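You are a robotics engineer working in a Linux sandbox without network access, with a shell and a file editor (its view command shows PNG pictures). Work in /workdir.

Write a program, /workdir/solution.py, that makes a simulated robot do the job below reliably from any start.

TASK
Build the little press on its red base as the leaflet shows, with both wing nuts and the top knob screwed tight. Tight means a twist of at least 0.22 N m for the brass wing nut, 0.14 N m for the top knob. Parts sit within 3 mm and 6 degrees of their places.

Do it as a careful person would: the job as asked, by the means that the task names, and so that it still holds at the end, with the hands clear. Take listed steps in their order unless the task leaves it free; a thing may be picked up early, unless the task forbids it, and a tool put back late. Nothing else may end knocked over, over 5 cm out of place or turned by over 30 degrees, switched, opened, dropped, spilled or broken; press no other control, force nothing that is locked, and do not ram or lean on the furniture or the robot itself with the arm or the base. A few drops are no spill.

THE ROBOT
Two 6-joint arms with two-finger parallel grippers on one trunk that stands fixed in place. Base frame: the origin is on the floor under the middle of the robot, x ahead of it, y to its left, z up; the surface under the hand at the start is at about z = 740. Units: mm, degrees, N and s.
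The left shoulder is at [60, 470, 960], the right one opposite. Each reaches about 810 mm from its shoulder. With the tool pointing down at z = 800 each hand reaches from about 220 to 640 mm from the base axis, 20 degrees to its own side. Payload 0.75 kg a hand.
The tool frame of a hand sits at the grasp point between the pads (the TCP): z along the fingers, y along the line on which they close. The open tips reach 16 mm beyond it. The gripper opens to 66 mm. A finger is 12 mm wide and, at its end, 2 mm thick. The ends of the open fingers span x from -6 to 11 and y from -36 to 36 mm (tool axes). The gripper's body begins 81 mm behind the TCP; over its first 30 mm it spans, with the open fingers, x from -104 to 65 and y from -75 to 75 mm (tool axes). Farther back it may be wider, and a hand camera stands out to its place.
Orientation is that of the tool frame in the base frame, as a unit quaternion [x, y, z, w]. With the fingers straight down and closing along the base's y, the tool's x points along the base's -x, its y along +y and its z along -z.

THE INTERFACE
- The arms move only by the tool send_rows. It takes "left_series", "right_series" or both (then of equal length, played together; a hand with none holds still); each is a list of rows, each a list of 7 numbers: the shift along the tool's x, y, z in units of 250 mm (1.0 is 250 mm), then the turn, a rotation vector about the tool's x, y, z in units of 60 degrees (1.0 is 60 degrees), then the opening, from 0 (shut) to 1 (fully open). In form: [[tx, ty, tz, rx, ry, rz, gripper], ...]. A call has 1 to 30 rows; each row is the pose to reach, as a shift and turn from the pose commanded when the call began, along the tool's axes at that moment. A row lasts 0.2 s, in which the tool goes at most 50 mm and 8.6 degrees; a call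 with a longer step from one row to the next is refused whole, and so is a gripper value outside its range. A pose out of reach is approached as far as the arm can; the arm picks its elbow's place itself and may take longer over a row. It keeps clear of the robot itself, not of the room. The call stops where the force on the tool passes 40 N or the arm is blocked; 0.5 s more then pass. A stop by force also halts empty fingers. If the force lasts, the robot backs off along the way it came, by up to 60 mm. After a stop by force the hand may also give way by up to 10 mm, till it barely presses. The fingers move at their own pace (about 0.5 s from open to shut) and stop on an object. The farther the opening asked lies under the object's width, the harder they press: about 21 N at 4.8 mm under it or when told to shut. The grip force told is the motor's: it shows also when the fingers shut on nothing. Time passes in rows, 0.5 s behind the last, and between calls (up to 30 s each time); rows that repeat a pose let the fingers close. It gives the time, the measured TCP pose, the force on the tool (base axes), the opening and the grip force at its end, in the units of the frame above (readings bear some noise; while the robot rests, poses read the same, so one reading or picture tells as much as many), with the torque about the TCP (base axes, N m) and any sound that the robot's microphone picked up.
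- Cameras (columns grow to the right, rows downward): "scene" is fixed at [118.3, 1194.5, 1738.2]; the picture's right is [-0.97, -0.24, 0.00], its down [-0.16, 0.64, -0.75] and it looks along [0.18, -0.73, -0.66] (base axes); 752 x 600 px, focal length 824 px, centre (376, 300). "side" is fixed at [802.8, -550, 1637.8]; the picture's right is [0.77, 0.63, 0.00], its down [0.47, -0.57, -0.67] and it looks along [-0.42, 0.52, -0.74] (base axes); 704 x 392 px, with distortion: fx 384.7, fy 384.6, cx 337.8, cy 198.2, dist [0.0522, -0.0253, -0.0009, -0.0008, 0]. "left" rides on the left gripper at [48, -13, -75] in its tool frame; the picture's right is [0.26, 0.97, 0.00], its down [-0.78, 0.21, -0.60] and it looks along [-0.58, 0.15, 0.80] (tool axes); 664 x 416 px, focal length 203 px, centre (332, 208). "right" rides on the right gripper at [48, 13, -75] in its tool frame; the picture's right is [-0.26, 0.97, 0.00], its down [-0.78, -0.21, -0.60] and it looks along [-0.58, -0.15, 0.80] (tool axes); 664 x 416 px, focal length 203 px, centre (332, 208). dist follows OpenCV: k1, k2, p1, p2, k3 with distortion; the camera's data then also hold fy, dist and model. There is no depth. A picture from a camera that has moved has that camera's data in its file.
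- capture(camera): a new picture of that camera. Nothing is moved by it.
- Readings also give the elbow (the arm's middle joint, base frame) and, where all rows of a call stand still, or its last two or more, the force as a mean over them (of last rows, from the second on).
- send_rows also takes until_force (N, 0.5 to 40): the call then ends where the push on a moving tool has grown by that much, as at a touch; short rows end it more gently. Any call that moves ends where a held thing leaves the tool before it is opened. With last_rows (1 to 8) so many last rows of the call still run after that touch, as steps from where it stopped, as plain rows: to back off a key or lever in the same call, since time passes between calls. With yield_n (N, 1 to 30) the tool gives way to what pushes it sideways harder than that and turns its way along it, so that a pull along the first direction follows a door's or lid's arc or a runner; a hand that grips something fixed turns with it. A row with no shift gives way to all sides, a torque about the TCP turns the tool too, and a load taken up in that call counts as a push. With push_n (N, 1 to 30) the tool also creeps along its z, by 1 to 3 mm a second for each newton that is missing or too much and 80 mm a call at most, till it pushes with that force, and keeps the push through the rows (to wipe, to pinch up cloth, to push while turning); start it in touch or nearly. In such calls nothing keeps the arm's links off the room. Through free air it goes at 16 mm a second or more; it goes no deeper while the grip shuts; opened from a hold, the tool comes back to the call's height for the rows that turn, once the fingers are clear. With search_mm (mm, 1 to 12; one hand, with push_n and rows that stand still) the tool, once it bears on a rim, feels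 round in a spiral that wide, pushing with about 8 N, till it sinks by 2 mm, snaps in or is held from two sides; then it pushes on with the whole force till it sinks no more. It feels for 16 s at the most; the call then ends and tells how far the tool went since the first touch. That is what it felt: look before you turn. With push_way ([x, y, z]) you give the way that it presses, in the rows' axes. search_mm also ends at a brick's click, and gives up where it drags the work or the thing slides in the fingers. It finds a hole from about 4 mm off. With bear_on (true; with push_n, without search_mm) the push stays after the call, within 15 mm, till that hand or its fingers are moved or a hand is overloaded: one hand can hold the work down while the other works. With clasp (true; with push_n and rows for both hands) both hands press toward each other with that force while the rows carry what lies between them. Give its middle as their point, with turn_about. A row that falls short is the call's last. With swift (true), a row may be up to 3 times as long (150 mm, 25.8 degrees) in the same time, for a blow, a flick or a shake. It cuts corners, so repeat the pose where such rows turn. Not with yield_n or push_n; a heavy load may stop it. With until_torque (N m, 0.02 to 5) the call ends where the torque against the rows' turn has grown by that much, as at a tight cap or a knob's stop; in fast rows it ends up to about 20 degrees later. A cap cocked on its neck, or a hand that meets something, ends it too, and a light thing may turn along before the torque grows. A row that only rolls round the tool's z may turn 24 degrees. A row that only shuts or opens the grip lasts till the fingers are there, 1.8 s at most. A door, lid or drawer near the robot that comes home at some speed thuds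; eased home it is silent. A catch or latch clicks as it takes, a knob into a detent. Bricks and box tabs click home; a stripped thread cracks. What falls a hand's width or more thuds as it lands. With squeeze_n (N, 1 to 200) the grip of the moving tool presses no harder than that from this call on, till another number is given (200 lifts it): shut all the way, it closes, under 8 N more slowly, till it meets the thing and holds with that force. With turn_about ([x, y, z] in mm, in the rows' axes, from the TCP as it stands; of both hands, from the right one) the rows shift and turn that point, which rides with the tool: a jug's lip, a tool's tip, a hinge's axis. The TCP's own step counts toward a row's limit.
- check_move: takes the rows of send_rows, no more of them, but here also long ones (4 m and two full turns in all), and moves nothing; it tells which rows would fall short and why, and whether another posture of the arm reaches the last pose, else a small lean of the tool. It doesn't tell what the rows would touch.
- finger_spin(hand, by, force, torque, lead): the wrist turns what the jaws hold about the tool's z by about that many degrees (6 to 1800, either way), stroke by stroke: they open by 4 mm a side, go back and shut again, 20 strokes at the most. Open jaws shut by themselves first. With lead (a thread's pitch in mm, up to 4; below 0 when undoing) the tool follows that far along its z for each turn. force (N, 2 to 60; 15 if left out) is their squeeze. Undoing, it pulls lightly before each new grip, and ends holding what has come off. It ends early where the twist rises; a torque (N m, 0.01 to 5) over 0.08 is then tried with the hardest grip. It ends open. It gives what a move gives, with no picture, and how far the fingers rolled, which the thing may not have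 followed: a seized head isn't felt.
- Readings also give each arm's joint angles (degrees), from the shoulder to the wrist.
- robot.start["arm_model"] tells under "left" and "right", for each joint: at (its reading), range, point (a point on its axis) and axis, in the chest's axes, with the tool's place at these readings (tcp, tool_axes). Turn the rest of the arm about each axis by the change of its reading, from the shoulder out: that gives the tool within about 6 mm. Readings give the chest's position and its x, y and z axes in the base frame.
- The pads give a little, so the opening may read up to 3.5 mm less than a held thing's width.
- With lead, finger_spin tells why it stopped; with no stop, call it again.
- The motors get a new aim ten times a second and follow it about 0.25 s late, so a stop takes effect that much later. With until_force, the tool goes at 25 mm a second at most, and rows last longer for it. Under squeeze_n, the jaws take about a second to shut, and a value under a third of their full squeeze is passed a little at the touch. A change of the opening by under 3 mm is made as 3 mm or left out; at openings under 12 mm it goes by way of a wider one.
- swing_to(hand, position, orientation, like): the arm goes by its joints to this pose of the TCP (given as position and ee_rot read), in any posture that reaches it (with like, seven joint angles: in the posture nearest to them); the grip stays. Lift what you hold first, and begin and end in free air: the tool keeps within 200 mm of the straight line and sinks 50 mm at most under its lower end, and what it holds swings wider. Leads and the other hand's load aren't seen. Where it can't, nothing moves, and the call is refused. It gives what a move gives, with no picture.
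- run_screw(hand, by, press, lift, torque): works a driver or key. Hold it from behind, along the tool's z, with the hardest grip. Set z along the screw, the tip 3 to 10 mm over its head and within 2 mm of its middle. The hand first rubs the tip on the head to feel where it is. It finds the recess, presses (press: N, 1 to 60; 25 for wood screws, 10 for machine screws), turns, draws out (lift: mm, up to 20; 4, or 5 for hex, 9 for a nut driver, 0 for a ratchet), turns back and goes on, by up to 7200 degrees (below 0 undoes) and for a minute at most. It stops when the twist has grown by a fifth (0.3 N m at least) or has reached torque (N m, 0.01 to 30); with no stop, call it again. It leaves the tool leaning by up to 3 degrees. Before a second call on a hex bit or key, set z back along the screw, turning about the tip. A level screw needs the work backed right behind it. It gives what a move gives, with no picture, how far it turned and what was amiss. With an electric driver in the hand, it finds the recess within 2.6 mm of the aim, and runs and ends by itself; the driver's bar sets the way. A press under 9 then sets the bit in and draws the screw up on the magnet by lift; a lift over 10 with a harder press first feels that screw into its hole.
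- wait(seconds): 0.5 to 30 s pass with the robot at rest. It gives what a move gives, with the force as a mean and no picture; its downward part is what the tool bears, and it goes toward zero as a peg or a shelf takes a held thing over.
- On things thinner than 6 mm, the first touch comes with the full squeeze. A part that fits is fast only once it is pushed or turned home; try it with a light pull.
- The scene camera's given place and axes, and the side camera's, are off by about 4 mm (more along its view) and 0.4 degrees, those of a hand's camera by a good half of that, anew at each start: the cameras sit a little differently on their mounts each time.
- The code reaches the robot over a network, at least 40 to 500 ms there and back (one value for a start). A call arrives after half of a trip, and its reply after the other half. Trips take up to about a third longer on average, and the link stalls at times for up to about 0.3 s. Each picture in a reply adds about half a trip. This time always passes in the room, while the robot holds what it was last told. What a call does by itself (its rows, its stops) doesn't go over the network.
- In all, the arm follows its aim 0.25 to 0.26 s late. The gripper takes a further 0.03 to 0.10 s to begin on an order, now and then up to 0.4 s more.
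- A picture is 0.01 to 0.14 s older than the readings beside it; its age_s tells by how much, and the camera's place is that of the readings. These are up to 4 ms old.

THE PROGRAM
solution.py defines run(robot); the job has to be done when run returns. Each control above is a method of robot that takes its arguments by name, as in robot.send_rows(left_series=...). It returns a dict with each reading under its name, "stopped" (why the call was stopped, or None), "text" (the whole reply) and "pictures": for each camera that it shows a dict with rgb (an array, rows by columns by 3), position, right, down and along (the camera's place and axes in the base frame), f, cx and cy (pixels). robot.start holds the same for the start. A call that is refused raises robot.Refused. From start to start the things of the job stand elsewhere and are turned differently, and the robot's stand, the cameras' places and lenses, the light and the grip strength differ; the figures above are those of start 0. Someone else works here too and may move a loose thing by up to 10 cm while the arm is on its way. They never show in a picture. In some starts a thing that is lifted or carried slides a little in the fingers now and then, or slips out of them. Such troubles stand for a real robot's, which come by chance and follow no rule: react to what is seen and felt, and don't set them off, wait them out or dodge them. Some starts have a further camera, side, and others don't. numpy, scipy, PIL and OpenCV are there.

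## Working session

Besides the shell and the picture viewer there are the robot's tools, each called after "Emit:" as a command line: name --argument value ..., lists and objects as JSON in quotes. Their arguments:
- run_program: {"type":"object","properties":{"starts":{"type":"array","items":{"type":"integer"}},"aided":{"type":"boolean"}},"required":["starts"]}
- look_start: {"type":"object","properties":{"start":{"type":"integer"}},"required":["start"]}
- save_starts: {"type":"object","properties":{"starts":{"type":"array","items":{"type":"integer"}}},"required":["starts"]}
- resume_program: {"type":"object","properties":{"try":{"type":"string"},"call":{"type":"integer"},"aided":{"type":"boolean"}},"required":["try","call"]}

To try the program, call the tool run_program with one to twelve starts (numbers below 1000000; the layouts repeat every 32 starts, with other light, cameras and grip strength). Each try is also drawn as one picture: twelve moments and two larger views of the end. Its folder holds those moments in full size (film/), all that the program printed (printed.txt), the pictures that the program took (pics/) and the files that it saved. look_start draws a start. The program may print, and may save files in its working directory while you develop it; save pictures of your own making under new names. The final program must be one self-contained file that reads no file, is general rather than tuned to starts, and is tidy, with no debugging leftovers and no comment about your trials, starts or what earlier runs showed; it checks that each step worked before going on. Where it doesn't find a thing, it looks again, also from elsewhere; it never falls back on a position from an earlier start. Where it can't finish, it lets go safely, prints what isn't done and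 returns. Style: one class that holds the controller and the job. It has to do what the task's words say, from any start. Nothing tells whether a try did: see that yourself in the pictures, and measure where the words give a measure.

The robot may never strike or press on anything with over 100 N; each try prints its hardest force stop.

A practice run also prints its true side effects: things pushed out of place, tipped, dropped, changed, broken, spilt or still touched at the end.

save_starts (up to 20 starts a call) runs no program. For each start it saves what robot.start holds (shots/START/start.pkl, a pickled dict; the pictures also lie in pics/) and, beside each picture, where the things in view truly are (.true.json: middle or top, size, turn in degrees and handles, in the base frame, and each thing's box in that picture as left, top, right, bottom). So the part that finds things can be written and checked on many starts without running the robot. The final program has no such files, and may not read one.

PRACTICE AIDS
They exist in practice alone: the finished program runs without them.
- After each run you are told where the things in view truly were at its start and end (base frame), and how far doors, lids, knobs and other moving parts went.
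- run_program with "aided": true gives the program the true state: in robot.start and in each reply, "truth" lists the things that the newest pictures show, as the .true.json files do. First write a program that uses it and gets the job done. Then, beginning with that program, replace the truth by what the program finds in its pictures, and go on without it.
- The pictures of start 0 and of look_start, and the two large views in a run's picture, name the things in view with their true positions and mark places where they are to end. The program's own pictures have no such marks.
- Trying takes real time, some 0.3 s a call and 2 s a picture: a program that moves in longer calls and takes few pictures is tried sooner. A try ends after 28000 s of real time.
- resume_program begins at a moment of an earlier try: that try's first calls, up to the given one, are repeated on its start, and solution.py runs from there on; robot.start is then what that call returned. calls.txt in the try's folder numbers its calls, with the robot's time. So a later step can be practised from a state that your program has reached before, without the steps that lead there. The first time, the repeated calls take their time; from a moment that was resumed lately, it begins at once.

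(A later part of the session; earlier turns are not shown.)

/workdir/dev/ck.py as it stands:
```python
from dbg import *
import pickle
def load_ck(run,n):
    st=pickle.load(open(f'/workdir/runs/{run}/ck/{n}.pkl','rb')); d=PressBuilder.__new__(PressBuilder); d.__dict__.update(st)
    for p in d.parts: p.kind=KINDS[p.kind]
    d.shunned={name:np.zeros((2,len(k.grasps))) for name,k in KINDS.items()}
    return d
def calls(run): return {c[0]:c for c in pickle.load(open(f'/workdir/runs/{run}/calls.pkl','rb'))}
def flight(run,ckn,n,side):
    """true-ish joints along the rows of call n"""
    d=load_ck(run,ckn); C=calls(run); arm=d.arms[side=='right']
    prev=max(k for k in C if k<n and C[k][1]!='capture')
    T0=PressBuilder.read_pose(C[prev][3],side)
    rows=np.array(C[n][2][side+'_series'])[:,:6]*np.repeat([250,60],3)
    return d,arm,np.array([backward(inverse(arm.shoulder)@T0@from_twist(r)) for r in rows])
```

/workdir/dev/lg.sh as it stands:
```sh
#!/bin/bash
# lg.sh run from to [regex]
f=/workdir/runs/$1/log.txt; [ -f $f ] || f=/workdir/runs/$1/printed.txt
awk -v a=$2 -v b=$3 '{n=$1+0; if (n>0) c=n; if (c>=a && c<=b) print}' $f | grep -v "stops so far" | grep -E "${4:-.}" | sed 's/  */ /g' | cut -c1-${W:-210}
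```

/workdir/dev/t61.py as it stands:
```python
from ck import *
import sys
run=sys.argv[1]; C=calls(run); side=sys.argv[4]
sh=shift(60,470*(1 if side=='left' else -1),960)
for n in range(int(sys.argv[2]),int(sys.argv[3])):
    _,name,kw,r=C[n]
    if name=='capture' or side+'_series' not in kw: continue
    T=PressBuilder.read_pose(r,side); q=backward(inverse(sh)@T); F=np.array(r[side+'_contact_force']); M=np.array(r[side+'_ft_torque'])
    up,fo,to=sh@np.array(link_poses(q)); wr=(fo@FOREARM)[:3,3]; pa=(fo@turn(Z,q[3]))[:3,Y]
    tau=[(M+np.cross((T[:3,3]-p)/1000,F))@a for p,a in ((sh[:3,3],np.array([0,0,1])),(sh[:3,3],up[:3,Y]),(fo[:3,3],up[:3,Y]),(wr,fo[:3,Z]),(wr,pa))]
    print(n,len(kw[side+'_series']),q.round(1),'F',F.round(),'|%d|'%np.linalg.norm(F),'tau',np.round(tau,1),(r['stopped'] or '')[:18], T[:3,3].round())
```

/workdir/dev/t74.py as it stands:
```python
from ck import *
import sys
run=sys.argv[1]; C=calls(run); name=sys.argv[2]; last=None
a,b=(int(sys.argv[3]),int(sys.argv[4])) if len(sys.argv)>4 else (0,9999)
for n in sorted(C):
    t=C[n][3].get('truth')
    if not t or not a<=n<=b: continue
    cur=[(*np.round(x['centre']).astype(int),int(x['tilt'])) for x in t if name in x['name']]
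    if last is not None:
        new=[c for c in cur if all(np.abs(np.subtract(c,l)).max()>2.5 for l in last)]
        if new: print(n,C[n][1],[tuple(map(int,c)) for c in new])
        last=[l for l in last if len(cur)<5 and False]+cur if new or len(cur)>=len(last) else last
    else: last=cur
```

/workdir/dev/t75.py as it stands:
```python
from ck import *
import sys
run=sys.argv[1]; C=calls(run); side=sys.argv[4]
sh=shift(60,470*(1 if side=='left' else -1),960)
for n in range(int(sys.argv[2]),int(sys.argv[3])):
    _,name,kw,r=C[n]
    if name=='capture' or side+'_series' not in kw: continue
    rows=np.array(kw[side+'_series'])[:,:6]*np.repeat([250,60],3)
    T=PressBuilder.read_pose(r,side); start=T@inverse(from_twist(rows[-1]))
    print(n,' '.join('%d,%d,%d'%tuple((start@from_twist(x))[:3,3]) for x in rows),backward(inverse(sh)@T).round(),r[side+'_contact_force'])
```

```bash
cd /workdir/dev; python - <<'E'
from ck import *
C=calls('030_start71'); last=None
for n in range(255,390):
    t=C[n][3].get('truth')
    if not t: continue
    cur=sorted([(*map(int,np.round(x['centre'])),int(x['yaw']),int(x['tilt'])) for x in t if 'stave' in x['name'] and abs(x['centre'][0]-460)<90 and abs(x['centre'][1])<90],key=lambda c:c[3])
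    if cur!=last and (n<270 or n>303): print(n,C[n][1][:4],' '.join('(%d %d %d y%d t%d)'%c for c in cur))
    last=cur
E
W=260 ./lg.sh 030_start71 200 300 'pick_up s|seat'; python t75.py 030_start71 304 306 left;python t61.py 030_start71 305 348 left
```

```text
255 send (476 -46 794 y-71 t0) (508 -1 794 y0 t0) (480 57 795 y64 t22) (421 30 810 y144 t1)
256 send (476 -46 794 y-71 t0) (508 -1 794 y0 t0) (480 57 795 y64 t22) (420 28 809 y144 t1)
257 send (476 -46 794 y-71 t0) (508 -1 794 y0 t0) (480 57 795 y64 t22) (420 29 808 y144 t1)
258 send (476 -46 794 y-71 t0) (508 -1 794 y0 t0) (480 57 795 y64 t22) (420 29 807 y144 t1)
259 send (476 -46 794 y-71 t0) (508 -1 794 y0 t0) (480 57 795 y64 t22) (422 30 806 y144 t1)
260 send (476 -46 794 y-71 t0) (508 -1 794 y0 t0) (480 57 795 y64 t22) (421 28 797 y144 t1)
261 send (476 -46 794 y-71 t0) (508 -1 794 y0 t0) (480 57 795 y64 t22) (421 28 796 y144 t1)
262 send (476 -46 794 y-71 t0) (508 -1 794 y0 t0) (480 57 795 y64 t22) (420 28 794 y144 t1)
263 send (476 -46 794 y-71 t0) (508 -1 794 y0 t0) (480 57 795 y64 t22) (421 29 794 y144 t1)
266 send (476 -46 794 y-71 t0) (508 -1 794 y0 t0) (480 57 795 y64 t22) (421 30 796 y144 t1)
267 send (476 -46 794 y-71 t0) (508 -1 794 y0 t0) (480 57 795 y64 t22) (422 29 794 y144 t0)
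304 send (393 8 997 y-143 t1) (476 -46 794 y-71 t0) (508 -1 794 y0 t0) (480 57 795 y64 t22) (422 29 794 y144 t0)
305 send (418 -27 821 y-143 t3) (476 -46 794 y-71 t0) (508 -1 794 y0 t0) (480 57 795 y64 t22) (422 29 794 y144 t0)
307 send (422 -31 814 y-143 t1) (476 -46 794 y-71 t0) (508 -1 794 y0 t0) (480 57 795 y64 t22) (422 29 794 y144 t0)
309 send (422 -30 810 y-143 t1) (476 -46 794 y-71 t0) (508 -1 794 y0 t0) (480 57 795 y64 t22) (422 29 794 y144 t0)
310 send (422 -28 805 y-143 t2) (476 -46 794 y-71 t0) (508 -1 794 y0 t0) (480 57 795 y64 t22) (422 29 794 y144 t0)
311 send (423 -30 804 y-143 t1) (476 -46 794 y-71 t0) (508 -1 794 y0 t0) (480 57 795 y64 t22) (422 29 794 y144 t0)
312 send (423 -31 802 y-143 t1) (476 -46 794 y-71 t0) (508 -1 794 y0 t0) (480 57 795 y64 t22) (422 29 794 y144 t0)
315 send (424 -32 801 y-143 t2) (476 -46 794 y-71 t0) (508 -1 794 y0 t0) (480 57 795 y64 t22) (422 29 794 y144 t0)
316 send (424 -32 801 y-143 t3) (476 -46 794 y-71 t0) (508 -1 794 y0 t0) (480 57 795 y64 t22) (422 29 794 y144 t0)
318 send (423 -33 800 y-142 t3) (476 -46 794 y-71 t0) (508 -1 794 y0 t0) (480 57 795 y64 t22) (422 29 794 y144 t0)
319 send (423 -33 800 y-142 t4) (476 -46 794 y-71 t0) (508 -1 794 y0 t0) (480 57 795 y64 t22) (422 29 794 y144 t0)
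320 send (424 -33 817 y-143 t4) (476 -46 794 y-71 t1) (508 -1 794 y0 t0) (480 57 795 y64 t22) (422 29 794 y144 t0)
322 send (424 -30 815 y-143 t4) (476 -46 794 y-71 t0) (508 -1 794 y0 t0) (480 57 795 y64 t22) (422 29 794 y144 t0)
323 capt (424 -29 814 y-143 t4) (476 -46 794 y-71 t0) (508 -1 794 y0 t0) (480 57 795 y64 t22) (422 29 794 y144 t0)
324 send (424 -29 811 y-143 t4) (476 -46 794 y-71 t0) (508 -1 794 y0 t0) (480 57 795 y64 t22) (422 29 794 y144 t0)
325 send (423 -29 810 y-143 t4) (476 -46 794 y-71 t0) (508 -1 794 y0 t0) (480 57 795 y64 t22) (422 29 794 y144 t0)
326 send (421 -28 807 y-143 t4) (476 -46 794 y-71 t0) (508 -1 794 y0 t0) (480 57 795 y64 t22) (422 29 794 y144 t0)
327 send (420 -29 806 y-143 t4) (476 -46 794 y-71 t0) (508 -1 794 y0 t0) (480 57 795 y64 t22) (422 29 794 y144 t0)
328 send (423 -30 806 y-143 t4) (476 -46 794 y-71 t0) (508 -1 794 y0 t0) (480 57 795 y64 t22) (422 29 794 y144 t0)
329 send (424 -30 806 y-143 t4) (476 -46 794 y-71 t0) (508 -1 794 y0 t0) (480 57 795 y64 t22) (422 29 794 y144 t0)
330 send (424 -30 804 y-143 t4) (476 -46 794 y-71 t0) (508 -1 794 y0 t0) (480 57 795 y64 t22) (422 29 794 y144 t0)
331 send (424 -30 802 y-143 t4) (476 -46 794 y-71 t0) (508 -1 794 y0 t0) (480 57 795 y64 t22) (422 29 794 y144 t0)
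332 send (424 -31 801 y-143 t3) (476 -46 794 y-71 t0) (508 -1 794 y0 t0) (480 57 795 y64 t22) (422 29 794 y144 t0)
333 send (423 -31 800 y-143 t4) (476 -46 794 y-71 t0) (508 -1 794 y0 t0) (480 57 795 y64 t22) (422 29 794 y144 t0)
335 send (423 -30 800 y-142 t6) (476 -46 794 y-71 t0) (508 -1 794 y0 t0) (480 57 795 y64 t22) (422 29 794 y144 t0)
337 send (424 -31 816 y-142 t6) (477 -47 795 y-71 t4) (508 -1 794 y0 t0) (480 57 795 y64 t22) (422 29 794 y144 t0)
338 capt (425 -31 819 y-143 t6) (478 -48 795 y-71 t6) (508 -1 794 y0 t0) (480 57 795 y64 t22) (422 29 794 y144 t0)
339 send (421 -28 810 y-143 t2) (478 -56 794 y-72 t19) (508 -1 794 y0 t0) (480 57 795 y64 t22) (422 29 794 y144 t0)
341 send (421 -28 804 y-143 t2) (478 -56 794 y-72 t19) (508 -1 794 y0 t0) (480 57 795 y64 t22) (422 29 794 y144 t0)
342 send (421 -29 804 y-143 t2) (478 -56 794 y-72 t19) (508 -1 794 y0 t0) (480 57 795 y64 t22) (422 29 794 y144 t0)
343 send (422 -29 805 y-143 t2) (478 -56 794 y-72 t19) (508 -1 794 y0 t0) (480 57 795 y64 t22) (422 29 794 y144 t0)
344 send (422 -30 804 y-143 t2) (478 -56 794 y-72 t19) (508 -1 794 y0 t0) (480 57 795 y64 t22) (422 29 794 y144 t0)
345 send (422 -31 804 y-143 t2) (478 -56 794 y-72 t19) (508 -1 794 y0 t0) (480 57 795 y64 t22) (422 29 794 y144 t0)
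346 send (422 -29 799 y-143 t2) (478 -56 794 y-72 t19) (508 -1 794 y0 t0) (480 57 795 y64 t22) (422 29 794 y144 t0)
347 send (421 -29 795 y-143 t2) (478 -56 794 y-72 t19) (508 -1 794 y0 t0) (480 57 795 y64 t22) (422 29 794 y144 t0)
349 send (421 -30 795 y-143 t2) (478 -56 794 y-72 t19) (508 -1 794 y0 t0) (480 57 795 y64 t22) (422 29 794 y144 t0)
350 send (421 -30 794 y-143 t2) (478 -56 794 y-72 t19) (508 -1 794 y0 t0) (480 57 795 y64 t22) (422 29 794 y144 t0)
352 send (421 -29 794 y-143 t0) (478 -56 794 y-72 t19) (508 -1 794 y0 t0) (480 57 795 y64 t22) (422 29 794 y144 t0)
380 send (421 -29 794 y-143 t0) (478 -56 794 y-72 t19) (507 -1 794 y0 t1) (480 57 795 y64 t22) (422 29 794 y144 t0)
381 send (421 -29 794 y-143 t0) (478 -56 794 y-72 t19) (508 -1 794 y0 t0) (480 57 795 y64 t22) (422 29 794 y144 t1)
382 send (421 -29 794 y-143 t0) (478 -56 794 y-72 t19) (508 -1 794 y0 t1) (480 57 795 y64 t22) (422 29 794 y144 t0)
384 send (421 -29 794 y-143 t0) (478 -56 794 y-72 t19) (508 -1 794 y0 t0) (480 57 795 y64 t22) (422 28 794 y144 t0)
236 422s seat stave True q0.38 w141 [-0.4 0.2 -0.2 0.1 -0.8 -1.6] true [475 43 798] y70 t10 z[753 843]
236 422s > pick_up stave right cost 0.8 seat 2 lean 9 10 w8 [324.6 13.5 740.0 y124 t0] -> [420.2 37.4 754.0 y144 t0] cpu 0
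269 466s seat stave True q0.47 w127 [ 0.3 -0.9 -0. 0.3 0. 0.6] true [422 29 794] y144 t0 z[754 834]
269 466s > pick_up stave left cost 8.9 seat None lean 29 30 w8 [475.1 143.8 740.0 y38 t0] -> [572.2 277.9 740.0 y0 t0] cpu 1
293 501s > pick_up stave left cost 1.3 seat 3 lean 10 10 w8 [571.7 276.7 739.8 y-0 t0] -> [420.2 -21.6 754.0 y-144 t0] cpu 0
304 570,251,857 571,251,871 571,250,891 571,250,910 570,250,928 568,250,944 567,251,955 566,251,960 564,246,961 560,236,964 553,222,968 546,208,972 538,194,976 530,181,980 522,167,985 513,154,989 504,142,994 494,129,998 484,117,1002 474,105,1007 464,94,1012 453,83,1016 442,72,1021 430,61,1025 418,51,1030 406,42,1035 394,32,1040 385,27,1043 381,24,1045 383,21,1037 [-54.  36.  41.  -2.  93.  24.] [7.8, -9.7, 3.0]
305 385,16,1032 390,9,1008 395,3,985 399,-2,960 402,-6,936 404,-10,912 406,-12,887 407,-14,870 408,-14,862 408,-14,862 [-54.  51.  48.  -2.  73.  25.] [-11.1, 15.3, 0.4]
305 10 [-53.8  50.5  47.9  -1.6  72.8  25.4] F [-11.  15.   0.] |18| tau [-0.1  1.8  4.6 -0.   3.9]  [408. -15. 862.]
307 2 [-53.6  50.7  49.1  -2.2  70.   26.1] F [ 1. -2.  3.] |3| tau [-0.1 -1.6 -1.1 -0.  -0.2]  [411. -18. 855.]
309 1 [-53.5  51.1  49.3  -2.1  69.7  26.2] F [ 1. -3.  4.] |5| tau [-0.4 -2.7 -2.  -0.  -0.4]  [412. -17. 851.]
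310 1 [-53.5  51.3  49.7  -2.   69.4  25.7] F [-4.  6.  2.] |7| tau [ 0.1  0.1  1.6 -0.   1.7]  [412. -16. 846.]
311 1 [-53.5  51.4  49.9  -2.2  68.4  25.9] F [ 0. -0.  3.] |3| tau [-0.1 -1.7 -0.8 -0.   0.2]  [412. -18. 844.]
312 1 [-53.4  51.4  50.3  -2.2  68.   25.9] F [ 2. -2.  6.] |6| tau [ 0.1 -3.4 -2.2  0.1 -0.4]  [413. -17. 843.]
313 1 [-53.4  51.4  50.3  -2.2  68.   26.3] F [-7.  8.  4.] |11| tau [-0.4 -1.4  1.2 -0.2  1.7]  [413. -17. 843.]
314 1 [-53.5  51.5  50.4  -2.2  67.8  26.3] F [ 4. -6.  8.] |10| tau [ 0.1 -5.7 -4.3 -0.  -1.4]  [412. -18. 842.]
315 17 [-53.4  51.3  51.   -2.3  67.1  26.6] F [-1.  1.  6.] |6| tau [-0.1 -3.8 -2.  -0.1 -0.3]  [413. -17. 840.]
316 1 [-53.5  51.3  51.   -2.2  67.2  26.4] F [-3.  6.  6.] |9| tau [ 0.5 -3.3 -0.7  0.1  0.7]  [412. -17. 840.]
317 1 [-53.5  51.3  51.   -2.2  67.2  26.3] F [-0.  2.  8.] |8| tau [ 0.7 -4.4 -2.   0.2  0.2]  [412. -17. 840.]
318 17 [-53.6  51.4  51.   -2.1  67.   25.7] F [-3.  5.  8.] |9| tau [ 0.2 -4.3 -1.4  0.   0.4]  [412. -18. 839.]
319 1 [-53.6  51.4  51.3  -2.1  66.8  25.7] F [  7. -10.  13.] |17| tau [-0.1 -8.8 -7.  -0.2 -2.5]  [411. -18. 838.]
320 2 [-53.5  50.6  49.5  -2.1  69.5  25.7] F [ 3. -4. -8.] |9| tau [-0.   4.1  1.2 -0.1 -0.9]  [412. -18. 855.]
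322 3 [-53.2  49.2  52.5  -2.4  67.2  26.3] F [-0. -0.  4.] |4| tau [-0.3 -2.3 -1.1 -0.   0.2]  [412. -14. 853.]
324 1 [-53.2  49.5  52.9  -2.3  66.7  26.3] F [ 0. -2.  3.] |3| tau [-0.4 -1.7 -1.1 -0.1 -0.1]  [412. -14. 849.]
325 1 [-53.2  49.6  52.9  -2.5  66.7  26.4] F [-2.  2.  4.] |4| tau [-0.4 -1.8 -0.3 -0.   0.6]  [412. -13. 848.]
326 1 [-53.2  49.8  52.9  -2.6  67.   26.2] F [-12.  16.  -0.] |20| tau [-0.3  2.2  5.1  0.1  3.7]  [410. -13. 845.]
327 1 [-53.2  49.9  52.8  -3.1  67.   27. ] F [-9. 13.  1.] |15| tau [-0.1  1.6  4.2  0.1  3.4]  [410. -13. 844.]
328 1 [-53.2  50.   52.8  -2.8  66.4  26.9] F [-6.  7.  1.] |9| tau [-0.4  0.6  2.3 -0.2  2. ]  [412. -14. 845.]
329 1 [-53.2  50.   52.8  -2.8  66.2  26.8] F [-6.  8.  1.] |9| tau [ 0.   0.6  2.4 -0.1  2.1]  [412. -15. 844.]
330 1 [-53.2  50.2  52.7  -2.5  66.2  26.3] F [-7.  8.  2.] |10| tau [-0.4  0.3  2.2 -0.2  2. ]  [412. -14. 842.]
331 1 [-53.2  50.3  53.1  -2.5  65.7  26.4] F [ 2. -3.  3.] |4| tau [-0.1 -1.9 -1.7 -0.1 -0.5]  [413. -14. 840.]
332 1 [-53.3  50.2  53.4  -2.5  65.   26.3] F [  9. -13.   8.] |17| tau [ 0.  -6.2 -6.4 -0.1 -3. ]  [413. -16. 840.]
333 17 [-53.3  50.5  53.   -2.9  65.4  26.4] F [-7.  8.  3.] |10| tau [-0.5 -1.3  1.1 -0.1  1.4]  [411. -16. 838.]
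334 1 [-53.4  50.4  53.2  -2.7  65.3  26.3] F [ 4. -6.  7.] |9| tau [-0.1 -4.9 -4.1 -0.3 -1.5]  [411. -16. 838.]
335 17 [-53.3  50.4  53.4  -2.5  65.3  26.3] F [ 3. -4.  5.] |7| tau [-0.1 -4.2 -3.5 -0.1 -1.6]  [411. -14. 837.]
336 1 [-53.3  50.4  53.5  -2.5  65.3  26.2] F [-2.  2.  7.] |7| tau [-0.2 -3.6 -1.3 -0.1  0.4]  [411. -14. 837.]
337 2 [-53.3  49.7  51.5  -2.2  68.   25.8] F [  6. -10.  -7.] |13| tau [-0.8  2.8 -0.6 -0.2 -2. ]  [413. -15. 853.]
339 15 [-54.6  58.9  33.7   1.1  83.8  23.9] F [-6. 10.  2.] |11| tau [0.6 0.4 2.1 0.1 2.5]  [411. -17. 850.]
341 1 [-54.6  59.1  34.6   1.1  82.8  23.9] F [ 7. -8.  2.] |10| tau [ 0.7 -1.8 -2.4  0.3 -1.8]  [411. -17. 844.]
342 1 [-54.6  59.   34.7   1.   82.4  24. ] F [-12.  18.  -1.] |21| tau [0.5 2.9 4.8 0.3 4. ]  [411. -18. 844.]
343 1 [-54.6  59.1  34.4   1.1  82.6  24.1] F [-0.  1.  1.] |1| tau [ 0.3 -0.3  0.2 -0.   0.5]  [412. -18. 845.]
344 1 [-54.6  59.   35.    1.   81.8  24.1] F [ 6. -8.  2.] |10| tau [ 0.2 -2.4 -2.7  0.2 -1.8]  [412. -19. 843.]
345 1 [-54.6  59.2  34.5   1.1  82.   24.1] F [-2.  3.  3.] |4| tau [ 0.1 -1.   0.2  0.1  1.1]  [412. -19. 843.]
346 1 [-54.6  59.1  35.4   1.2  81.4  24. ] F [ 5. -6.  3.] |8| tau [ 0.2 -2.5 -2.4  0.  -1.3]  [412. -18. 839.]
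347 1 [-54.7  59.1  36.3   1.2  80.6  23.9] F [ 5. -7.  3.] |9| tau [-0.2 -2.3 -2.5 -0.1 -1.4]  [411. -18. 835.]
```

```bash
cd /workdir/dev; cat src/30_vision.py | sed -n 60,223p; sed -n 1,200p src/55_find.py | grep -n "def " ; grep -n "def fit_seated" -A16 src/55_find.py
```

```text
    depth, face = np.full(len(rays), np.inf), np.zeros(len(rays), int)
    for start in range(0, len(rays), 500):
        some = slice(start, start + 500)
        slope = shape.planes[:, :3] @ rays[some].T.astype(np.float32)
        slope[slope == 0] = 1e-9
        crossing = -height / slope
        entering = np.where(slope < 0, crossing, -np.inf)
        enter = np.maximum.reduceat(entering, shape.first)
        leave = np.minimum.reduceat(np.where(slope > 0, crossing, np.inf), shape.first)
        enter[(enter > leave) | (enter < 0)] = np.inf
        depth[some] = enter.min(0)
        face[some] = np.where(shape.owner[:, None] == enter.argmin(0), entering, -np.inf).argmax(0)
    return depth, face


def trace(view, bodies, pixels):
    """What the pixels would show of bodies, a list of (shape, pose seen from the camera)."""
    count = len(pixels)
    rays = np.c_[(pixels - view.centre) / view.focal, np.ones(count)]
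    hit = SimpleNamespace(depth=np.full(count, 1e6), paint=np.full(count, GROUND), normal=np.zeros((count, 3)),
                          body=np.full(count, -1), piece=np.full(count, -1))
    for number, (shape, pose) in enumerate(bodies):
        corners = project(view, apply(pose, shape.corners))
        near = np.flatnonzero(((pixels >= corners.min(0)) & (pixels <= corners.max(0))).all(1))
        depth, face = cast_rays(shape, inverse(pose)[:3, 3], rays[near] @ pose[:3, :3])
        front = depth < hit.depth[near]
        near, face = near[front], face[front]
        hit.depth[near], hit.paint[near], hit.body[near] = depth[front], shape.paint[face], number
        hit.normal[near], hit.piece[near] = shape.planes[face, :3] @ pose[:3, :3].T, shape.owner[face]
    return hit


def expected_edges(view, shape, pose, others, most=1200):
    """The edge points of a shape that should show, with their directions and changes of colour."""
    facing = (shape.planes[:, :3] @ inverse(pose)[:3, 3] + shape.planes[:, 3] > 0)[shape.faces].sum(1)
    index = np.flatnonzero((facing == 1) | ((facing == 2) & shape.sharp))
    index = index[pixels_of(view, apply(pose, shape.points[index]))[1]]
    index = index[np.linspace(0, len(index) - 1, min(most, len(index))).astype(int)]
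    points = apply(pose, shape.points[index])
    pixels, depth = project(view, points), points[:, 2]
    along = project(view, points + 0.1 * shape.along[index] @ pose[:3, :3].T) - pixels
    length = np.linalg.norm(along, axis=1) + 1e-12
    across = along[:, ::-1] * (1, -1) / length[:, None]
    hit = trace(view, [(shape, pose), *others], np.vstack([pixels - across / 2, pixels + across / 2]))
    far, paint, body, piece = (np.reshape(a, (2, -1)) for a in (hit.depth, hit.paint, hit.body, hit.piece))
    normal = hit.normal.reshape(2, -1, 3)
    slack, stretch = 1 + 2.5 * depth / view.focal, length * 10 * depth / view.focal
    keep = ((body == 0) & (piece == shape.piece[index])).any(0) & (far.min(0) > depth - slack) & (stretch > 0.3)
    keep &= (paint[0] != paint[1]) | ((normal[0] * normal[1]).sum(1) < 0.85) | (np.ptp(far, axis=0) > slack + 2)
    fine = np.where((paint == HOLE).any(0), ramp(depth / view.focal, 1.3, 0.6), 1)
    keep &= (paint != SHADE).any(0) & (fine > 0)
    change = (PAINTS[paint[1]] - PAINTS[paint[0]]) @ OPPONENT.T
    change[(paint == STEEL).any(0) & (paint != HOLE).all(0)] = 0
    change /= np.linalg.norm(change, axis=1)[:, None] + 1e-9
    weight = np.where(paint[0] != paint[1], 1, 0.4) * np.minimum(1, stretch) * fine
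    return SimpleNamespace(points=points[keep], pixels=pixels[keep], across=across[keep],
                           change=change[keep], weight=weight[keep])


def edge_strength(edges, slopes):
    """How well colour slopes (per edge point, in the last but one axis) match what is expected."""
    expected = np.einsum('...ij,ij->...i', slopes, edges.change.astype(np.float32))
    return np.where(edges.change.any(1), expected, np.sqrt(np.einsum('...j,...j', slopes, slopes)))


def find_edges(view, edges, reach):
    """How far across each expected edge the real one lies, in pixels, and how plain it is."""
    steps = np.arange(-reach - 1, reach + 1.01, 0.5)
    line = edges.pixels + edges.across * steps[:, None, None]
    beside = edges.across[:, ::-1] * (-1, 1)
    tones = sum(cv2.remap(view.tones, (line + k * beside).astype(np.float32), None, cv2.INTER_CUBIC,
                          borderMode=cv2.BORDER_REPLICATE) for k in (-1, 0, 1)) / 3
    strength = edge_strength(edges, tones[2:] - tones[:-2])
    before, here, after, steps = strength[:-2], strength[1:-1], strength[2:], steps[2:-2]
    peak = (here >= after) & (here > before) & (here > 0.015) & (pick_pixels(view.hidden, line[2:-2]) == 0)
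    merit = peak * np.sqrt(np.abs(here)) * np.exp(-0.5 * (steps[:, None] / (0.7 * reach)) ** 2)
    best = merit.argmax(0), np.arange(merit.shape[1])
    before, here, after = before[best], here[best], after[best]
    fine = 0.25 * np.clip((before - after) / np.minimum(before - 2 * here + after, -1e-9), -1, 1)
    return steps[best[0]] + fine, peak[best] * here ** 2 / (here ** 2 + 0.06 ** 2)


def edge_slopes(view, edges, pose):
    """By how many pixels each edge moves across itself per twist of the shape in its own frame."""
    points, depth = edges.points, edges.points[:, 2:]
    pull = np.c_[edges.across, -(edges.across * points[:, :2]).sum(1, keepdims=True) / depth] * view.focal / depth
    return np.c_[pull @ pose[:3, :3], np.radians(np.cross(points - pose[:3, 3], pull)) @ pose[:3, :3]]


def seen_from(view, bodies):
    from_base = inverse(view.pose)
    return [(shape, from_base @ pose) for shape, pose in bodies]


def slide_merits(view, edges, slides):
    """How well the edges lie on the picture's after each of the slides, which are along the base's axes."""
    merits, slides = [], (slides @ view.pose[:3, :3]).astype(np.float32)
    points, across = edges.points.astype(np.float32), edges.across.astype(np.float32) / 1000
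    for start in range(0, len(slides), 500):
        pixels = project(view, points + slides[start:start + 500, None]).astype(np.float32)
        slopes = sum(cv2.remap(image, pixels, None, cv2.INTER_NEAREST) * part[:, None]
                     for image, part in zip(view.slopes, across.T))
        shown = cv2.remap(view.hidden, pixels, None, cv2.INTER_NEAREST) == 0
        merits.append(np.tanh(edge_strength(edges, slopes) / 0.08) * shown @ edges.weight)
    return np.concatenate(merits)


def level_slides(reach, step):
    steps = np.linspace(-reach, reach, 2 * round(reach / step) + 1)
    return np.stack(np.meshgrid(steps, steps, 0), -1).reshape(-1, 3)


def search_shape(views, shape, guesses, slides, others=(), most=160):
    """The guesses, each moved by the slide that suits the pictures best, the likeliest first."""
    others, found = [seen_from(view, others) for view in views], []
    for guess in guesses:
        merits, weight = np.zeros(len(slides)), 5.0
        for view, bodies in zip(views, others):
            edges = expected_edges(view, shape, inverse(view.pose) @ guess, bodies, most)
            if len(edges.weight):
                merits += slide_merits(view, edges, slides)
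                weight += edges.weight.sum()
        found.append((merits.max() / weight, shift(*slides[merits.argmax()]) @ guess))
    return [pose for _, pose in sorted(found, key=lambda entry: -entry[0])]


def fit_shape(view, shape, guess, doubt, others=(), reaches=(5, 3, 2, 2)):
    """Fits a shape to a picture, from a guess with covariance doubt (for twists in the shape's frame)."""
    fit = SimpleNamespace(pose=guess, quality=0.0, weight=0.0, knowledge=np.zeros((6, 6)))
    others = seen_from(view, others)
    guess = pose = inverse(view.pose) @ guess
    prior = inverse(doubt)
    for reach in reaches:
        edges = expected_edges(view, shape, pose, others)
        if len(edges.weight) < 8:
            return fit
        offsets, plainness = find_edges(view, edges, reach)
        slopes, home, step = edge_slopes(view, edges, pose), to_twist(inverse(pose) @ guess), np.zeros(6)
        for _ in range(6):
            weight = edges.weight * plainness / (1 + ((offsets - slopes @ step) / (0.3 * reach)) ** 2) ** 2
            knowledge = slopes.T @ (slopes * weight[:, None])
            step = np.linalg.solve(knowledge + prior, slopes.T @ (weight * offsets) + prior @ home)
        pose = pose @ from_twist(step)
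    agreement = plainness * np.exp(-0.5 * ((offsets - slopes @ step) / 0.7) ** 2)
    fit.pose, fit.knowledge, fit.weight = view.pose @ pose, knowledge, edges.weight.sum()
    fit.quality = agreement @ edges.weight / fit.weight
    return fit


def fit_mount(picture, mount, gap):
    """Where the hand camera truly sits on the tool, from the look of the fingers."""
    view = make_view(picture, given_pose(picture))
    view.pose = mount
    fingers = make_shape(finger_pieces(gap), 1.5)
    edges = expected_edges(view, fingers, inverse(mount), (), 500)
    edges.weight = edges.weight * edges.change.any(1)
    slides = np.mgrid[-6:6.1:0.6, -6:6.1:0.6, -10:10.1:1].reshape(3, -1).T @ mount[:3, :3].T
    merits = slide_merits(view, edges, slides)
    lever = carry_over(mount)
    fit = fit_shape(view, fingers, shift(*slides[merits.argmax()]), lever @ spread(2, 2, 2, .2, .2, .2) @ lever.T,
                    reaches=(6, 4, 3, 2, 2))
    return inverse(fit.pose) @ mount


9:def likeness(view, pixels, paint):
22:def cover(view, bodies):
33:def likely_places(views, name, others=()):
62:def find_base(views):
72:def fit_base(view, guess, doubt, reach, others=(), reaches=(5, 3, 2, 2)):
78:def fit_base_freely(view, guess, reach):
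86:def find_leaflet(views, base):
95:def fit_part(view, kind, guess, doubt, others):
104:def fit_resting(views, kind, spot, reach, others, rests=None):
114:def fit_seated(view, kind, place, rise, others):
125:def band_contrast(view, pose, others):
138:def nearest_views(views, kind, spot, others, count=3):
145:def identify(views, kind, place, others):
114:def fit_seated(view, kind, place, rise, others):
115-    """Fits a part that should be at a place in the press, or on its stud up to rise over that place."""
116-    guesses = [place]
117-    if kind.pitch:
118-        spins = turn(Z, np.arange(0, max(kind.look_alike, 1), 15))
119-        slides = np.outer(np.arange(rise + 1), (0, 0, 1))
120-        guesses = search_shape([view], kind.shape, place @ spins, slides, others)[:2]
121-    doubt = spread(.6, .6, .6, .6, .6, 5 if kind.pitch else 1.5)
122-    return max((fit_part(view, kind, guess, doubt, others) for guess in guesses), key=lambda fit: fit.quality)
123-
124-
125-def band_contrast(view, pose, others):
126-    """How much darker a picture is on the bands of a stave at pose than on those of one turned end for end."""
127-    shape = SHAPES['stave']
128-    corners = np.clip(project(view, apply(inverse(view.pose) @ pose, shape.corners)), 0, view.size)
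129-    pixels = np.stack(np.meshgrid(*np.linspace(corners.min(0), corners.max(0), 50).T), -1).reshape(-1, 2)
130-    pixels = pixels[pick_pixels(view.hidden, pixels) == 0]
```

```bash
cd /workdir/dev; W=230 ./lg.sh 030_start71 195 237 'pick_up s|seat|lower|settle|wiggle|in hand|gap'; python t74.py 030_start71 stave 205 256; ls ../runs/030_start71/views | sed -n 40,75p | tr '\n' ' '; python show.py 030_start71 236 269 354 369 cols=2
```

```text
196 370s gap 24 -> 24.2 force 0.0
198 372s seat stave True q0.60 w162 [-1. -0.2 -0.6 0.1 -0.2 1.3] true [476 -46 794] y-71 t0 z[754 834]
198 372s > pick_up stave left cost 3.4 seat 1 lean 30 30 w8 [406.3 243.5 740.0 y108 t0] -> [476.3 55.6 754.0 y72 t0] cpu 0
205 382s settle S(0.6 0.2 8.1) (0.1 0.7 2.4|5) (0.6 0.2 1.2|4) [ 0. 0.2 -0.2] elbow 108
206 384s gap 0 -> 8.1 force 21.3
208 385s in hand [ 0.5 -0. 0.5 0.1 -0.6 0.1]
211 393s in hand [ 1.4 0. 0.3 -0.6 1.9 0.1]
213 395s in hand [ 1.7 0. 1.1 -0.7 1.8 0.2]
222 404s settle (0.2 1.1 -0.9|2) (0.1 1.2 -1.1|2) (-0.8 0.7 -1.2|1) (-0.6 -1.1 -1.2|2) (-1.1 -0.4 -2.4|2) (-1.2 0.6 -4.0|1) (-1.2 0.6 -4.1|0) (0.5 1.5 -3.1|0) (0.5 1.2 -3.1|1) [-0.3 0.3 0. ] elbow 74
227 408s lower (0.1 0.2 9.2|3) (1.9 -2.8 8.5|3) (1.9 -2.5 7.7|6) (0.7 -1.4 6.9|5) (0.7 -1.4 6.9|8) [0.1 0.5 0.1]
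228 412s wiggle sank 1.9
229 413s lower (-0.7 -1.6 5.0|8) [-0.2 0.6 0.3]
230 417s wiggle sank 3.3
232 419s lower (-3.7 -2.8 1.6|7) (-3.0 -3.1 1.6|11) [-0.7 1.2 0.7]
234 421s gap 24 -> 24.2 force 0.0
236 422s seat stave True q0.38 w141 [-0.4 0.2 -0.2 0.1 -0.8 -1.6] true [475 43 798] y70 t10 z[753 843]
236 422s > pick_up stave right cost 0.8 seat 2 lean 9 10 w8 [324.6 13.5 740.0 y124 t0] -> [420.2 37.4 754.0 y144 t0] cpu 0
207 send_rows [(405, 232, 797, 0)]
209 send_rows [(476, 46, 826, 3)]
212 send_rows [(478, 47, 810, 1)]
214 send_rows [(477, 47, 806, 1)]
230 send_rows [(477, 43, 799, 8)]
247 send_rows [(324, 4, 796, 0)]
249 send_rows [(421, 30, 826, 1), (480, 57, 795, 22)]
251 send_rows [(420, 26, 810, 0)]
254 send_rows [(422, 30, 810, 1)]
0135.pkl 0142.pkl 0144.pkl 0146.pkl 0166.pkl 0168.pkl 0170.pkl 0177.pkl 0180.pkl 0182.pkl 0198.pkl 0200.pkl 0202.pkl 0208.pkl 0211.pkl 0213.pkl 0236.pkl 0239.pkl 0241.pkl 0248.pkl 0250.pkl 0252.pkl 0269.pkl 0272.pkl 0274.pkl 0280.pkl 0282.pkl 0293.pkl 0295.pkl 0297.pkl 0303.pkl 0306.pkl 0308.pkl 0321.pkl 0323.pkl 0338.pkl 
```

View /workdir/view/a.png

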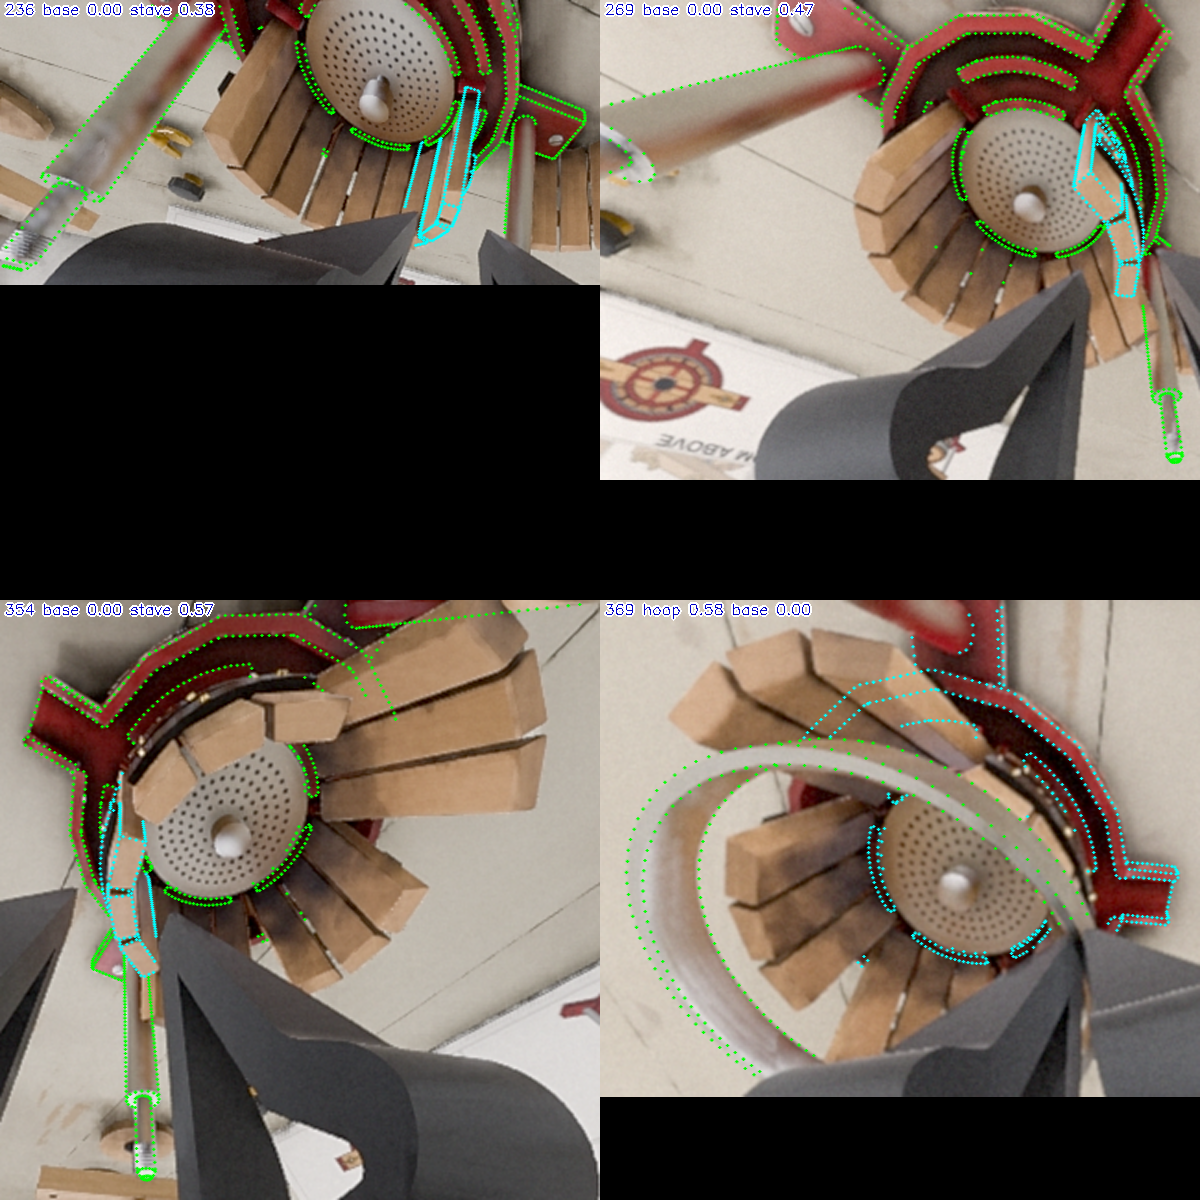

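```bash
cd /workdir/dev; sed -n 1,112p src/55_find.py; sed -n 125,154p src/55_find.py; cat show.py
```

```text
# ------------------------------------------------------------------ finding things

GRID_STEP = 3
GRID = np.moveaxis(np.mgrid[200:850:GRID_STEP, -780:700:GRID_STEP], 0, -1)
SIGNS = {'base': (RED, 18, 72), 'beam': (WOOD, 11, 43), 'wheel': (RED, 10, 45), 'hoop': (None, 14, 58),
         'plate': (None, 2, 40), 'stave': (WOOD, 10, 26), 'nut': (BRASS, 9, 10), 'knob': (BLACK, 16, 11)}


def likeness(view, pixels, paint):
    """How much the pixels look like a paint, from 0 to 1."""
    red, green, blue = np.moveaxis(np.log(pick_pixels(view.rgb, pixels) / view.white + 0.05), -1, 0)
    warm, yellow = red - green, green - blue
    if paint == RED:
        return ramp(warm - np.maximum(yellow, 0), 0.2, 0.5)
    if paint == WOOD:
        return ramp(warm, 0.05, 0.13) * ramp(yellow, 0.05, 0.12) * ramp(yellow - warm, 0.45, 0.2)
    if paint == BRASS:
        return ramp(yellow - 0.8 * warm, 0.15, 0.45) * ramp(warm, 0, 0.1)
    return ramp(green, -0.45, -0.85) * ramp(warm + yellow, 0.15, 0)


def cover(view, bodies):
    """A mask of the pixels that show the fingers or one of the bodies."""
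    mask = view.hidden.copy()
    for shape, pose in seen_from(view, bodies):
        for corners in shape.pieces:
            corners = apply(pose, corners)
            if corners[:, 2].min() > 20:
                cv2.fillConvexPoly(mask, cv2.convexHull(project(view, corners).round().astype(np.int32)), 1)
    return cv2.dilate(mask, np.ones((3, 3), np.uint8))


def likely_places(views, name, others=()):
    """Places on the table, the likeliest first, that show a thing's sign: a disc of its paint, or a rim."""
    paint, height, radius = SIGNS[name]
    total, count = 0, 0.7
    for view in views:
        pixels, seen = pixels_of(view, apply(inverse(view.pose), np.insert(GRID, 2, TABLE_Z + height, -1)))
        seen &= pick_pixels(cover(view, others), pixels) == 0
        if paint is None:
            slopes = np.gradient(cv2.remap(view.tones, pixels.astype(np.float32), None, cv2.INTER_LINEAR), axis=(0, 1))
            slopes = slopes[0] + 1j * slopes[1]
            sign = np.square(slopes).sum(-1) / (np.square(np.abs(slopes)).sum(-1) + 0.03 ** 2)
        else:
            sign = likeness(view, pixels, paint)
        total, count = total + sign * seen, count + seen
    x, y = np.mgrid[-33:34, -33:34] * GRID_STEP
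    signs, apart = total / count, np.hypot(x, y) - radius
    if paint is None:
        rim = np.exp(2j * np.arctan2(y, x) - np.square(apart / 2.5)) * GRID_STEP ** 2 / (28 * radius)
        scores = sum(cv2.filter2D(np.array(part(signs)), -1, np.array(part(rim))) for part in (np.real, np.imag))
    else:
        inner, outer = (cv2.filter2D(signs, -1, area / area.sum()) for area in (apart < 0, abs(apart - 18) < 6))
        off_table = np.maximum(np.percentile(inner, 30, 0), np.percentile(inner, 30, 1)[:, None])
        scores = inner - 0.8 * outer - 3 * off_table
    while scores.max() > 0.08:
        place = GRID[np.unravel_index(scores.argmax(), scores.shape)]
        yield place, scores.max()
        scores[np.linalg.norm(GRID - place, axis=-1) < 25] = 0


def find_base(views):
    """The base's pose, or None."""
    for place, _ in islice(likely_places(views, 'base'), 3):
        fits = [fit_base(view, shift(*place, TABLE_Z), spread(10, 10, .1, .1, .1, .1), 30) for view in views]
        fit = max(fits, key=lambda fit: fit.quality * (fit.weight > 150))
        if fit.quality > 0.35 and fit.weight > 150:
            return shift(*fit.pose[:2, 3], TABLE_Z)
    return None


def fit_base(view, guess, doubt, reach, others=(), reaches=(5, 3, 2, 2)):
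    slides = level_slides(reach, max(1.5, reach / 18))
    guess = search_shape([view], SHAPES['base'], [guess], slides, others, 400)[0]
    return fit_shape(view, SHAPES['base'], guess, doubt, others, reaches)


def fit_base_freely(view, guess, reach):
    """Fits the base for a camera that may be turned far from where it is taken to be."""
    doubt = spread(20, 20, 20, 5, 5, 5)
    rough = fit_base(view, guess, doubt, reach, reaches=(10, 7, 5, 3))
    return max((fit_shape(view, SHAPES['base'], rough.pose @ turn(Z, yaw), doubt, reaches=(7, 5, 3, 2, 2))
                for yaw in (0, -7, 7, -14, 14)), key=lambda fit: fit.quality)


def find_leaflet(views, base):
    """The pose of the leaflet, which stands behind the base, or None."""
    shape, guesses = SHAPES['leaflet'], base @ shift(280) @ turn(Z, np.arange(-24, 25, 2))
    fits = [fit_shape(view, shape, search_shape([view], shape, guesses, level_slides(140, 4))[0],
                      spread(10, 10, 3, .3, 1, 2)) for view in views]
    best = max(fits, key=lambda fit: fit.quality * (fit.weight > 70))
    return best.pose if best.quality > 0.5 else None


def fit_part(view, kind, guess, doubt, others):
    """Fits a part to a picture, doubt being given along the base's axes."""
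    level = np.kron(np.eye(2), guess[:3, :3].T)
    doubt = level @ doubt @ level.T + spread(0, 0, 0, 0, 0, 5 * kind.round)
    fit = fit_shape(view, kind.shape, guess, doubt, others)
    fit.sound = fit.quality > 0.3 and fit.weight > 12
    return fit


def fit_resting(views, kind, spot, reach, others, rests=None):
    """Fits a part that lies near a spot on the table, in whichever way. Returns its fit in each view."""
    guesses = np.concatenate([spot @ lies for lies in kind.lies[:rests]])
    found = search_shape(views, kind.shape, guesses, level_slides(reach, 1.5), others, 100)
    guesses = [*found, *guesses][:3]
    tries = [[fit_part(view, kind, guess, spread(4, 4, 1, *[.7 + tilt_of(guess) / 30] * 2, 8), others)
              for view in views] for guess in guesses]
    return max(tries, key=lambda fits: sum(fit.quality * fit.sound for fit in fits))

def band_contrast(view, pose, others):
    """How much darker a picture is on the bands of a stave at pose than on those of one turned end for end."""
    shape = SHAPES['stave']
    corners = np.clip(project(view, apply(inverse(view.pose) @ pose, shape.corners)), 0, view.size)
    pixels = np.stack(np.meshgrid(*np.linspace(corners.min(0), corners.max(0), 50).T), -1).reshape(-1, 2)
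    pixels = pixels[pick_pixels(view.hidden, pixels) == 0]
    hits = [trace(view, seen_from(view, [(shape, way), *others]), pixels) for way in (pose, pose @ END_FOR_END)]
    shown = (hits[0].body <= 0) & (hits[1].body <= 0) & ((hits[0].paint == BLACK) != (hits[1].paint == BLACK))
    this, that = (np.log(pick_pixels(view.rgb, pixels[shown & (hit.paint == BLACK)])[:, 0] + 8.0) for hit in hits)
    count = min(len(this), len(that))
    return (that.mean() - this.mean()) * ramp(count, 2, 20) if count else 0.0


def nearest_views(views, kind, spot, others, count=3):
    """The views that show most of a part at a spot."""
    shown = [expected_edges(view, kind.shape, inverse(view.pose) @ spot @ kind.rests[0], seen_from(view, others)).weight.sum()
             * view.focal / (inverse(view.pose) @ spot)[2, 3] for view in views]
    return [views[number] for number in np.argsort(shown)[::-1][:count] if shown[number] > 0]


def identify(views, kind, place, others):
    """The pose of a part of this kind near a place on the table, and how well it fits the pictures."""
    spot = shift(*place, TABLE_Z)
    views = nearest_views(views, kind, spot, others)
    if not views:
        return spot, 0.0
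    fits = fit_resting(views, kind, spot, 18, others)
    return max(fits, key=lambda fit: fit.quality * fit.sound).pose, np.mean([fit.quality * fit.sound for fit in fits])


from dbg import *
import sys
# show.py run n1 n2 ... [raw] [full] [cols=3] [size=600]
run=sys.argv[1]; opt=dict(a.split('=') if '=' in a else (a,1) for a in sys.argv[2:] if not a[0].isdigit()); N=view_numbers(run); ns=[]
for a in sys.argv[2:]:
    if a[0].isdigit(): lo,hi=(a.split('-')*2)[:2]; ns+=[n for n in N if int(lo)<=n<=int(hi)]
ims=[]
for n in ns:
    v=load_view(run,n); items=[(SHAPES[f[0]],f[2]) for f in v.fits if f[0] in SHAPES]
    if 'guess' in opt: items=[(SHAPES[f[0]],f[1]) for f in v.fits if f[0] in SHAPES]
    others=[(SHAPES[k],T) for k,T in v.bodies if not any(k==f[0] and np.linalg.norm(T[:3,3]-f[2][:3,3])<15 for f in v.fits)]
    if 'all' in opt: items+=others; others=[]
    crop=(0,0,*v.size) if 'full' in opt else (tuple(map(int,opt['crop'].split(','))) if 'crop' in opt else None)
    if 'raw' in opt and crop is None and items:
        u=np.vstack([expected_edges(v,sh,inverse(v.pose)@T,[]).pixels for sh,T in items]); crop=np.r_[np.maximum(u.min(0)-12,0),np.minimum(u.max(0)+12,v.size)].astype(int) if len(u) else None
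    ims.append(overlay(v,[] if 'raw' in opt else items,others,int(opt.get('size',600)),crop,text='%d '%n+' '.join('%s %.2f'%(f[0],f[3]) for f in v.fits)))
sheet(ims,int(opt.get('cols',3)),opt.get('out','a')+'.png')
```

```bash
cd /workdir/dev; W=200 ./lg.sh 030_start67 0 720 'pick_up [a-z]|!!|new nut|BASE|STOP' | cut -c1-170 | head -40; ls ../runs/030_start67/ck | head -30 | tr '\n' ' '; echo; W=200 ./lg.sh 030_start66 330 480 'pick_up [a-z]|!!|new|drawn|STOP|in hand|gap'
```

```text
48 145s new nut [558.8 -27.8 748.8 y-98 t90] true [549 -21 749] y-97 t90 z[740 758]
48 145s new nut [325.7 -119.8 748.8 y-48 t91] true [ 320 -122 749] y-47 t90 z[740 758]
48 145s BASE [456.7 -57.6]
48 145s > pick_up stave right cost 22.7 seat None lean 56 56 w57 [601.4 -21.8 739.9 y-174 t1] -> [487.4 -248.8 740.0 y-60 t0] cpu 1
71 215s > pick_up plate left cost 5.9 seat 0 lean 38 37 w15 [690.4 196.7 740.8 y1 t1] -> [456.7 -57.6 754.0 y15 t0] cpu 2
101 273s > pick_up stave left cost 2.9 seat 1 lean 30 30 w8 [551.9 161.0 740.2 y46 t0] -> [472.2 -9.9 754.0 y72 t0] cpu 1
132 322s > pick_up stave right cost 1.0 seat 0 lean 19 19 w8 [488.4 -248.7 740.5 y-61 t2] -> [506.9 -57.6 754.0 y0 t0] cpu 1
163 370s > pick_up stave left cost 9.2 seat None lean 10 10 w8 [306.0 285.6 739.9 y168 t0] -> [358.1 22.4 740.0 y0 t0] cpu 1
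187 412s > pick_up stave right cost 3.0 seat 4 lean 30 30 w8 [356.7 21.5 739.9 y0 t0] -> [472.2 -105.3 754.0 y-72 t0] cpu 1
218 462s > pick_up stave left cost 1.8 seat 3 lean 20 19 w8 [427.9 299.2 739.8 y-67 t0] -> [416.1 -87.1 754.0 y-144 t0] cpu 0
252 513s > pick_up stave left cost 22.9 seat None lean 41 41 w57 [529.7 59.3 739.9 y-46 t0] -> [356.7 21.0 740.0 y-90 t0] cpu 1
262 552s > pick_up stave left cost 14.3 seat None lean 39 40 w8 [527.7 59.5 741.0 y-45 t1] -> [356.7 23.8 740.0 y90 t0] cpu 1
267 572s !! pick_up out of reach
290 625s > pick_up stave left cost 20.4 seat None lean 41 41 w57 [532.0 57.4 741.0 y-46 t0] -> [356.7 21.0 740.0 y-90 t0] cpu 1
311 663s > pick_up stave right cost 3.3 seat 2 lean 10 10 w8 [356.3 20.7 739.5 y-90 t1] -> [416.1 -28.1 754.0 y144 t0] cpu 0
344 718s > pick_up hoop right cost 0.0 seat 0 lean 0 0 w3 [348.1 -299.9 740.0 y-1 t0] -> [456.7 -57.6 831.0 y20 t0] cpu 1
371 760s > pick_up beam right cost 4.4 seat 0 lean 20 21 w32 [617.4 -281.6 739.5 y-92 t0] -> [456.7 -57.6 814.0 y-90 t0] cpu 0
422 836s > pick_up nut right cost 8.9 seat None lean 15 39 w42 [325.7 -119.8 748.8 y-48 t91] -> [314.6 109.5 745.0 y144 t35] cpu 2
449 880s > pick_up nut left cost 0.9 seat 1 lean 15 14 w42 [314.3 109.4 740.7 y145 t0] -> [456.7 30.4 893.0 y-105 t0] cpu 0
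591 1141s STOPPED stopped in row 4 (left hand): the torque grew by the amount asked; the commanded pose is now the measured one
101.pkl 132.pkl 163.pkl 187.pkl 218.pkl 252.pkl 262.pkl 290.pkl 311.pkl 344.pkl 371.pkl 422.pkl 449.pkl 479.pkl 48.pkl 599.pkl 621.pkl 641.pkl 661.pkl 681.pkl 71.pkl 
335 556s gap 14.2 -> 14.2 force 0.1
337 558s > pick_up beam right cost 7.1 seat 0 lean 31 31 w32 [709.9 -337.0 740.0 y37 t0] -> [462.7 2.5 814.0 y90 t0] cpu 0
346 575s gap 0 -> 31.6 force 33.1
347 581s drawn [-23. -2. 0.] G 13.7 -> 13.2 [22. 4. -6.] true [ 683 -341 797] y37 t0 z[740 855]
349 582s in hand [-0.7 -0.1 1.8 -0.4 -0.4 -0.4]
350 584s STOPPED stopped in row 5 (right hand): the held thing left the tool; the commanded pose is now the measured one
350 584s !! fit_in it slipped out of the fingers
351 585s gap 10.0 -> 9.9 force 0.0
373 628s new beam [715.3 -378.0 785.2 y12 t113] true [ 726 -433 763] y13 t111 z[699 828]
```

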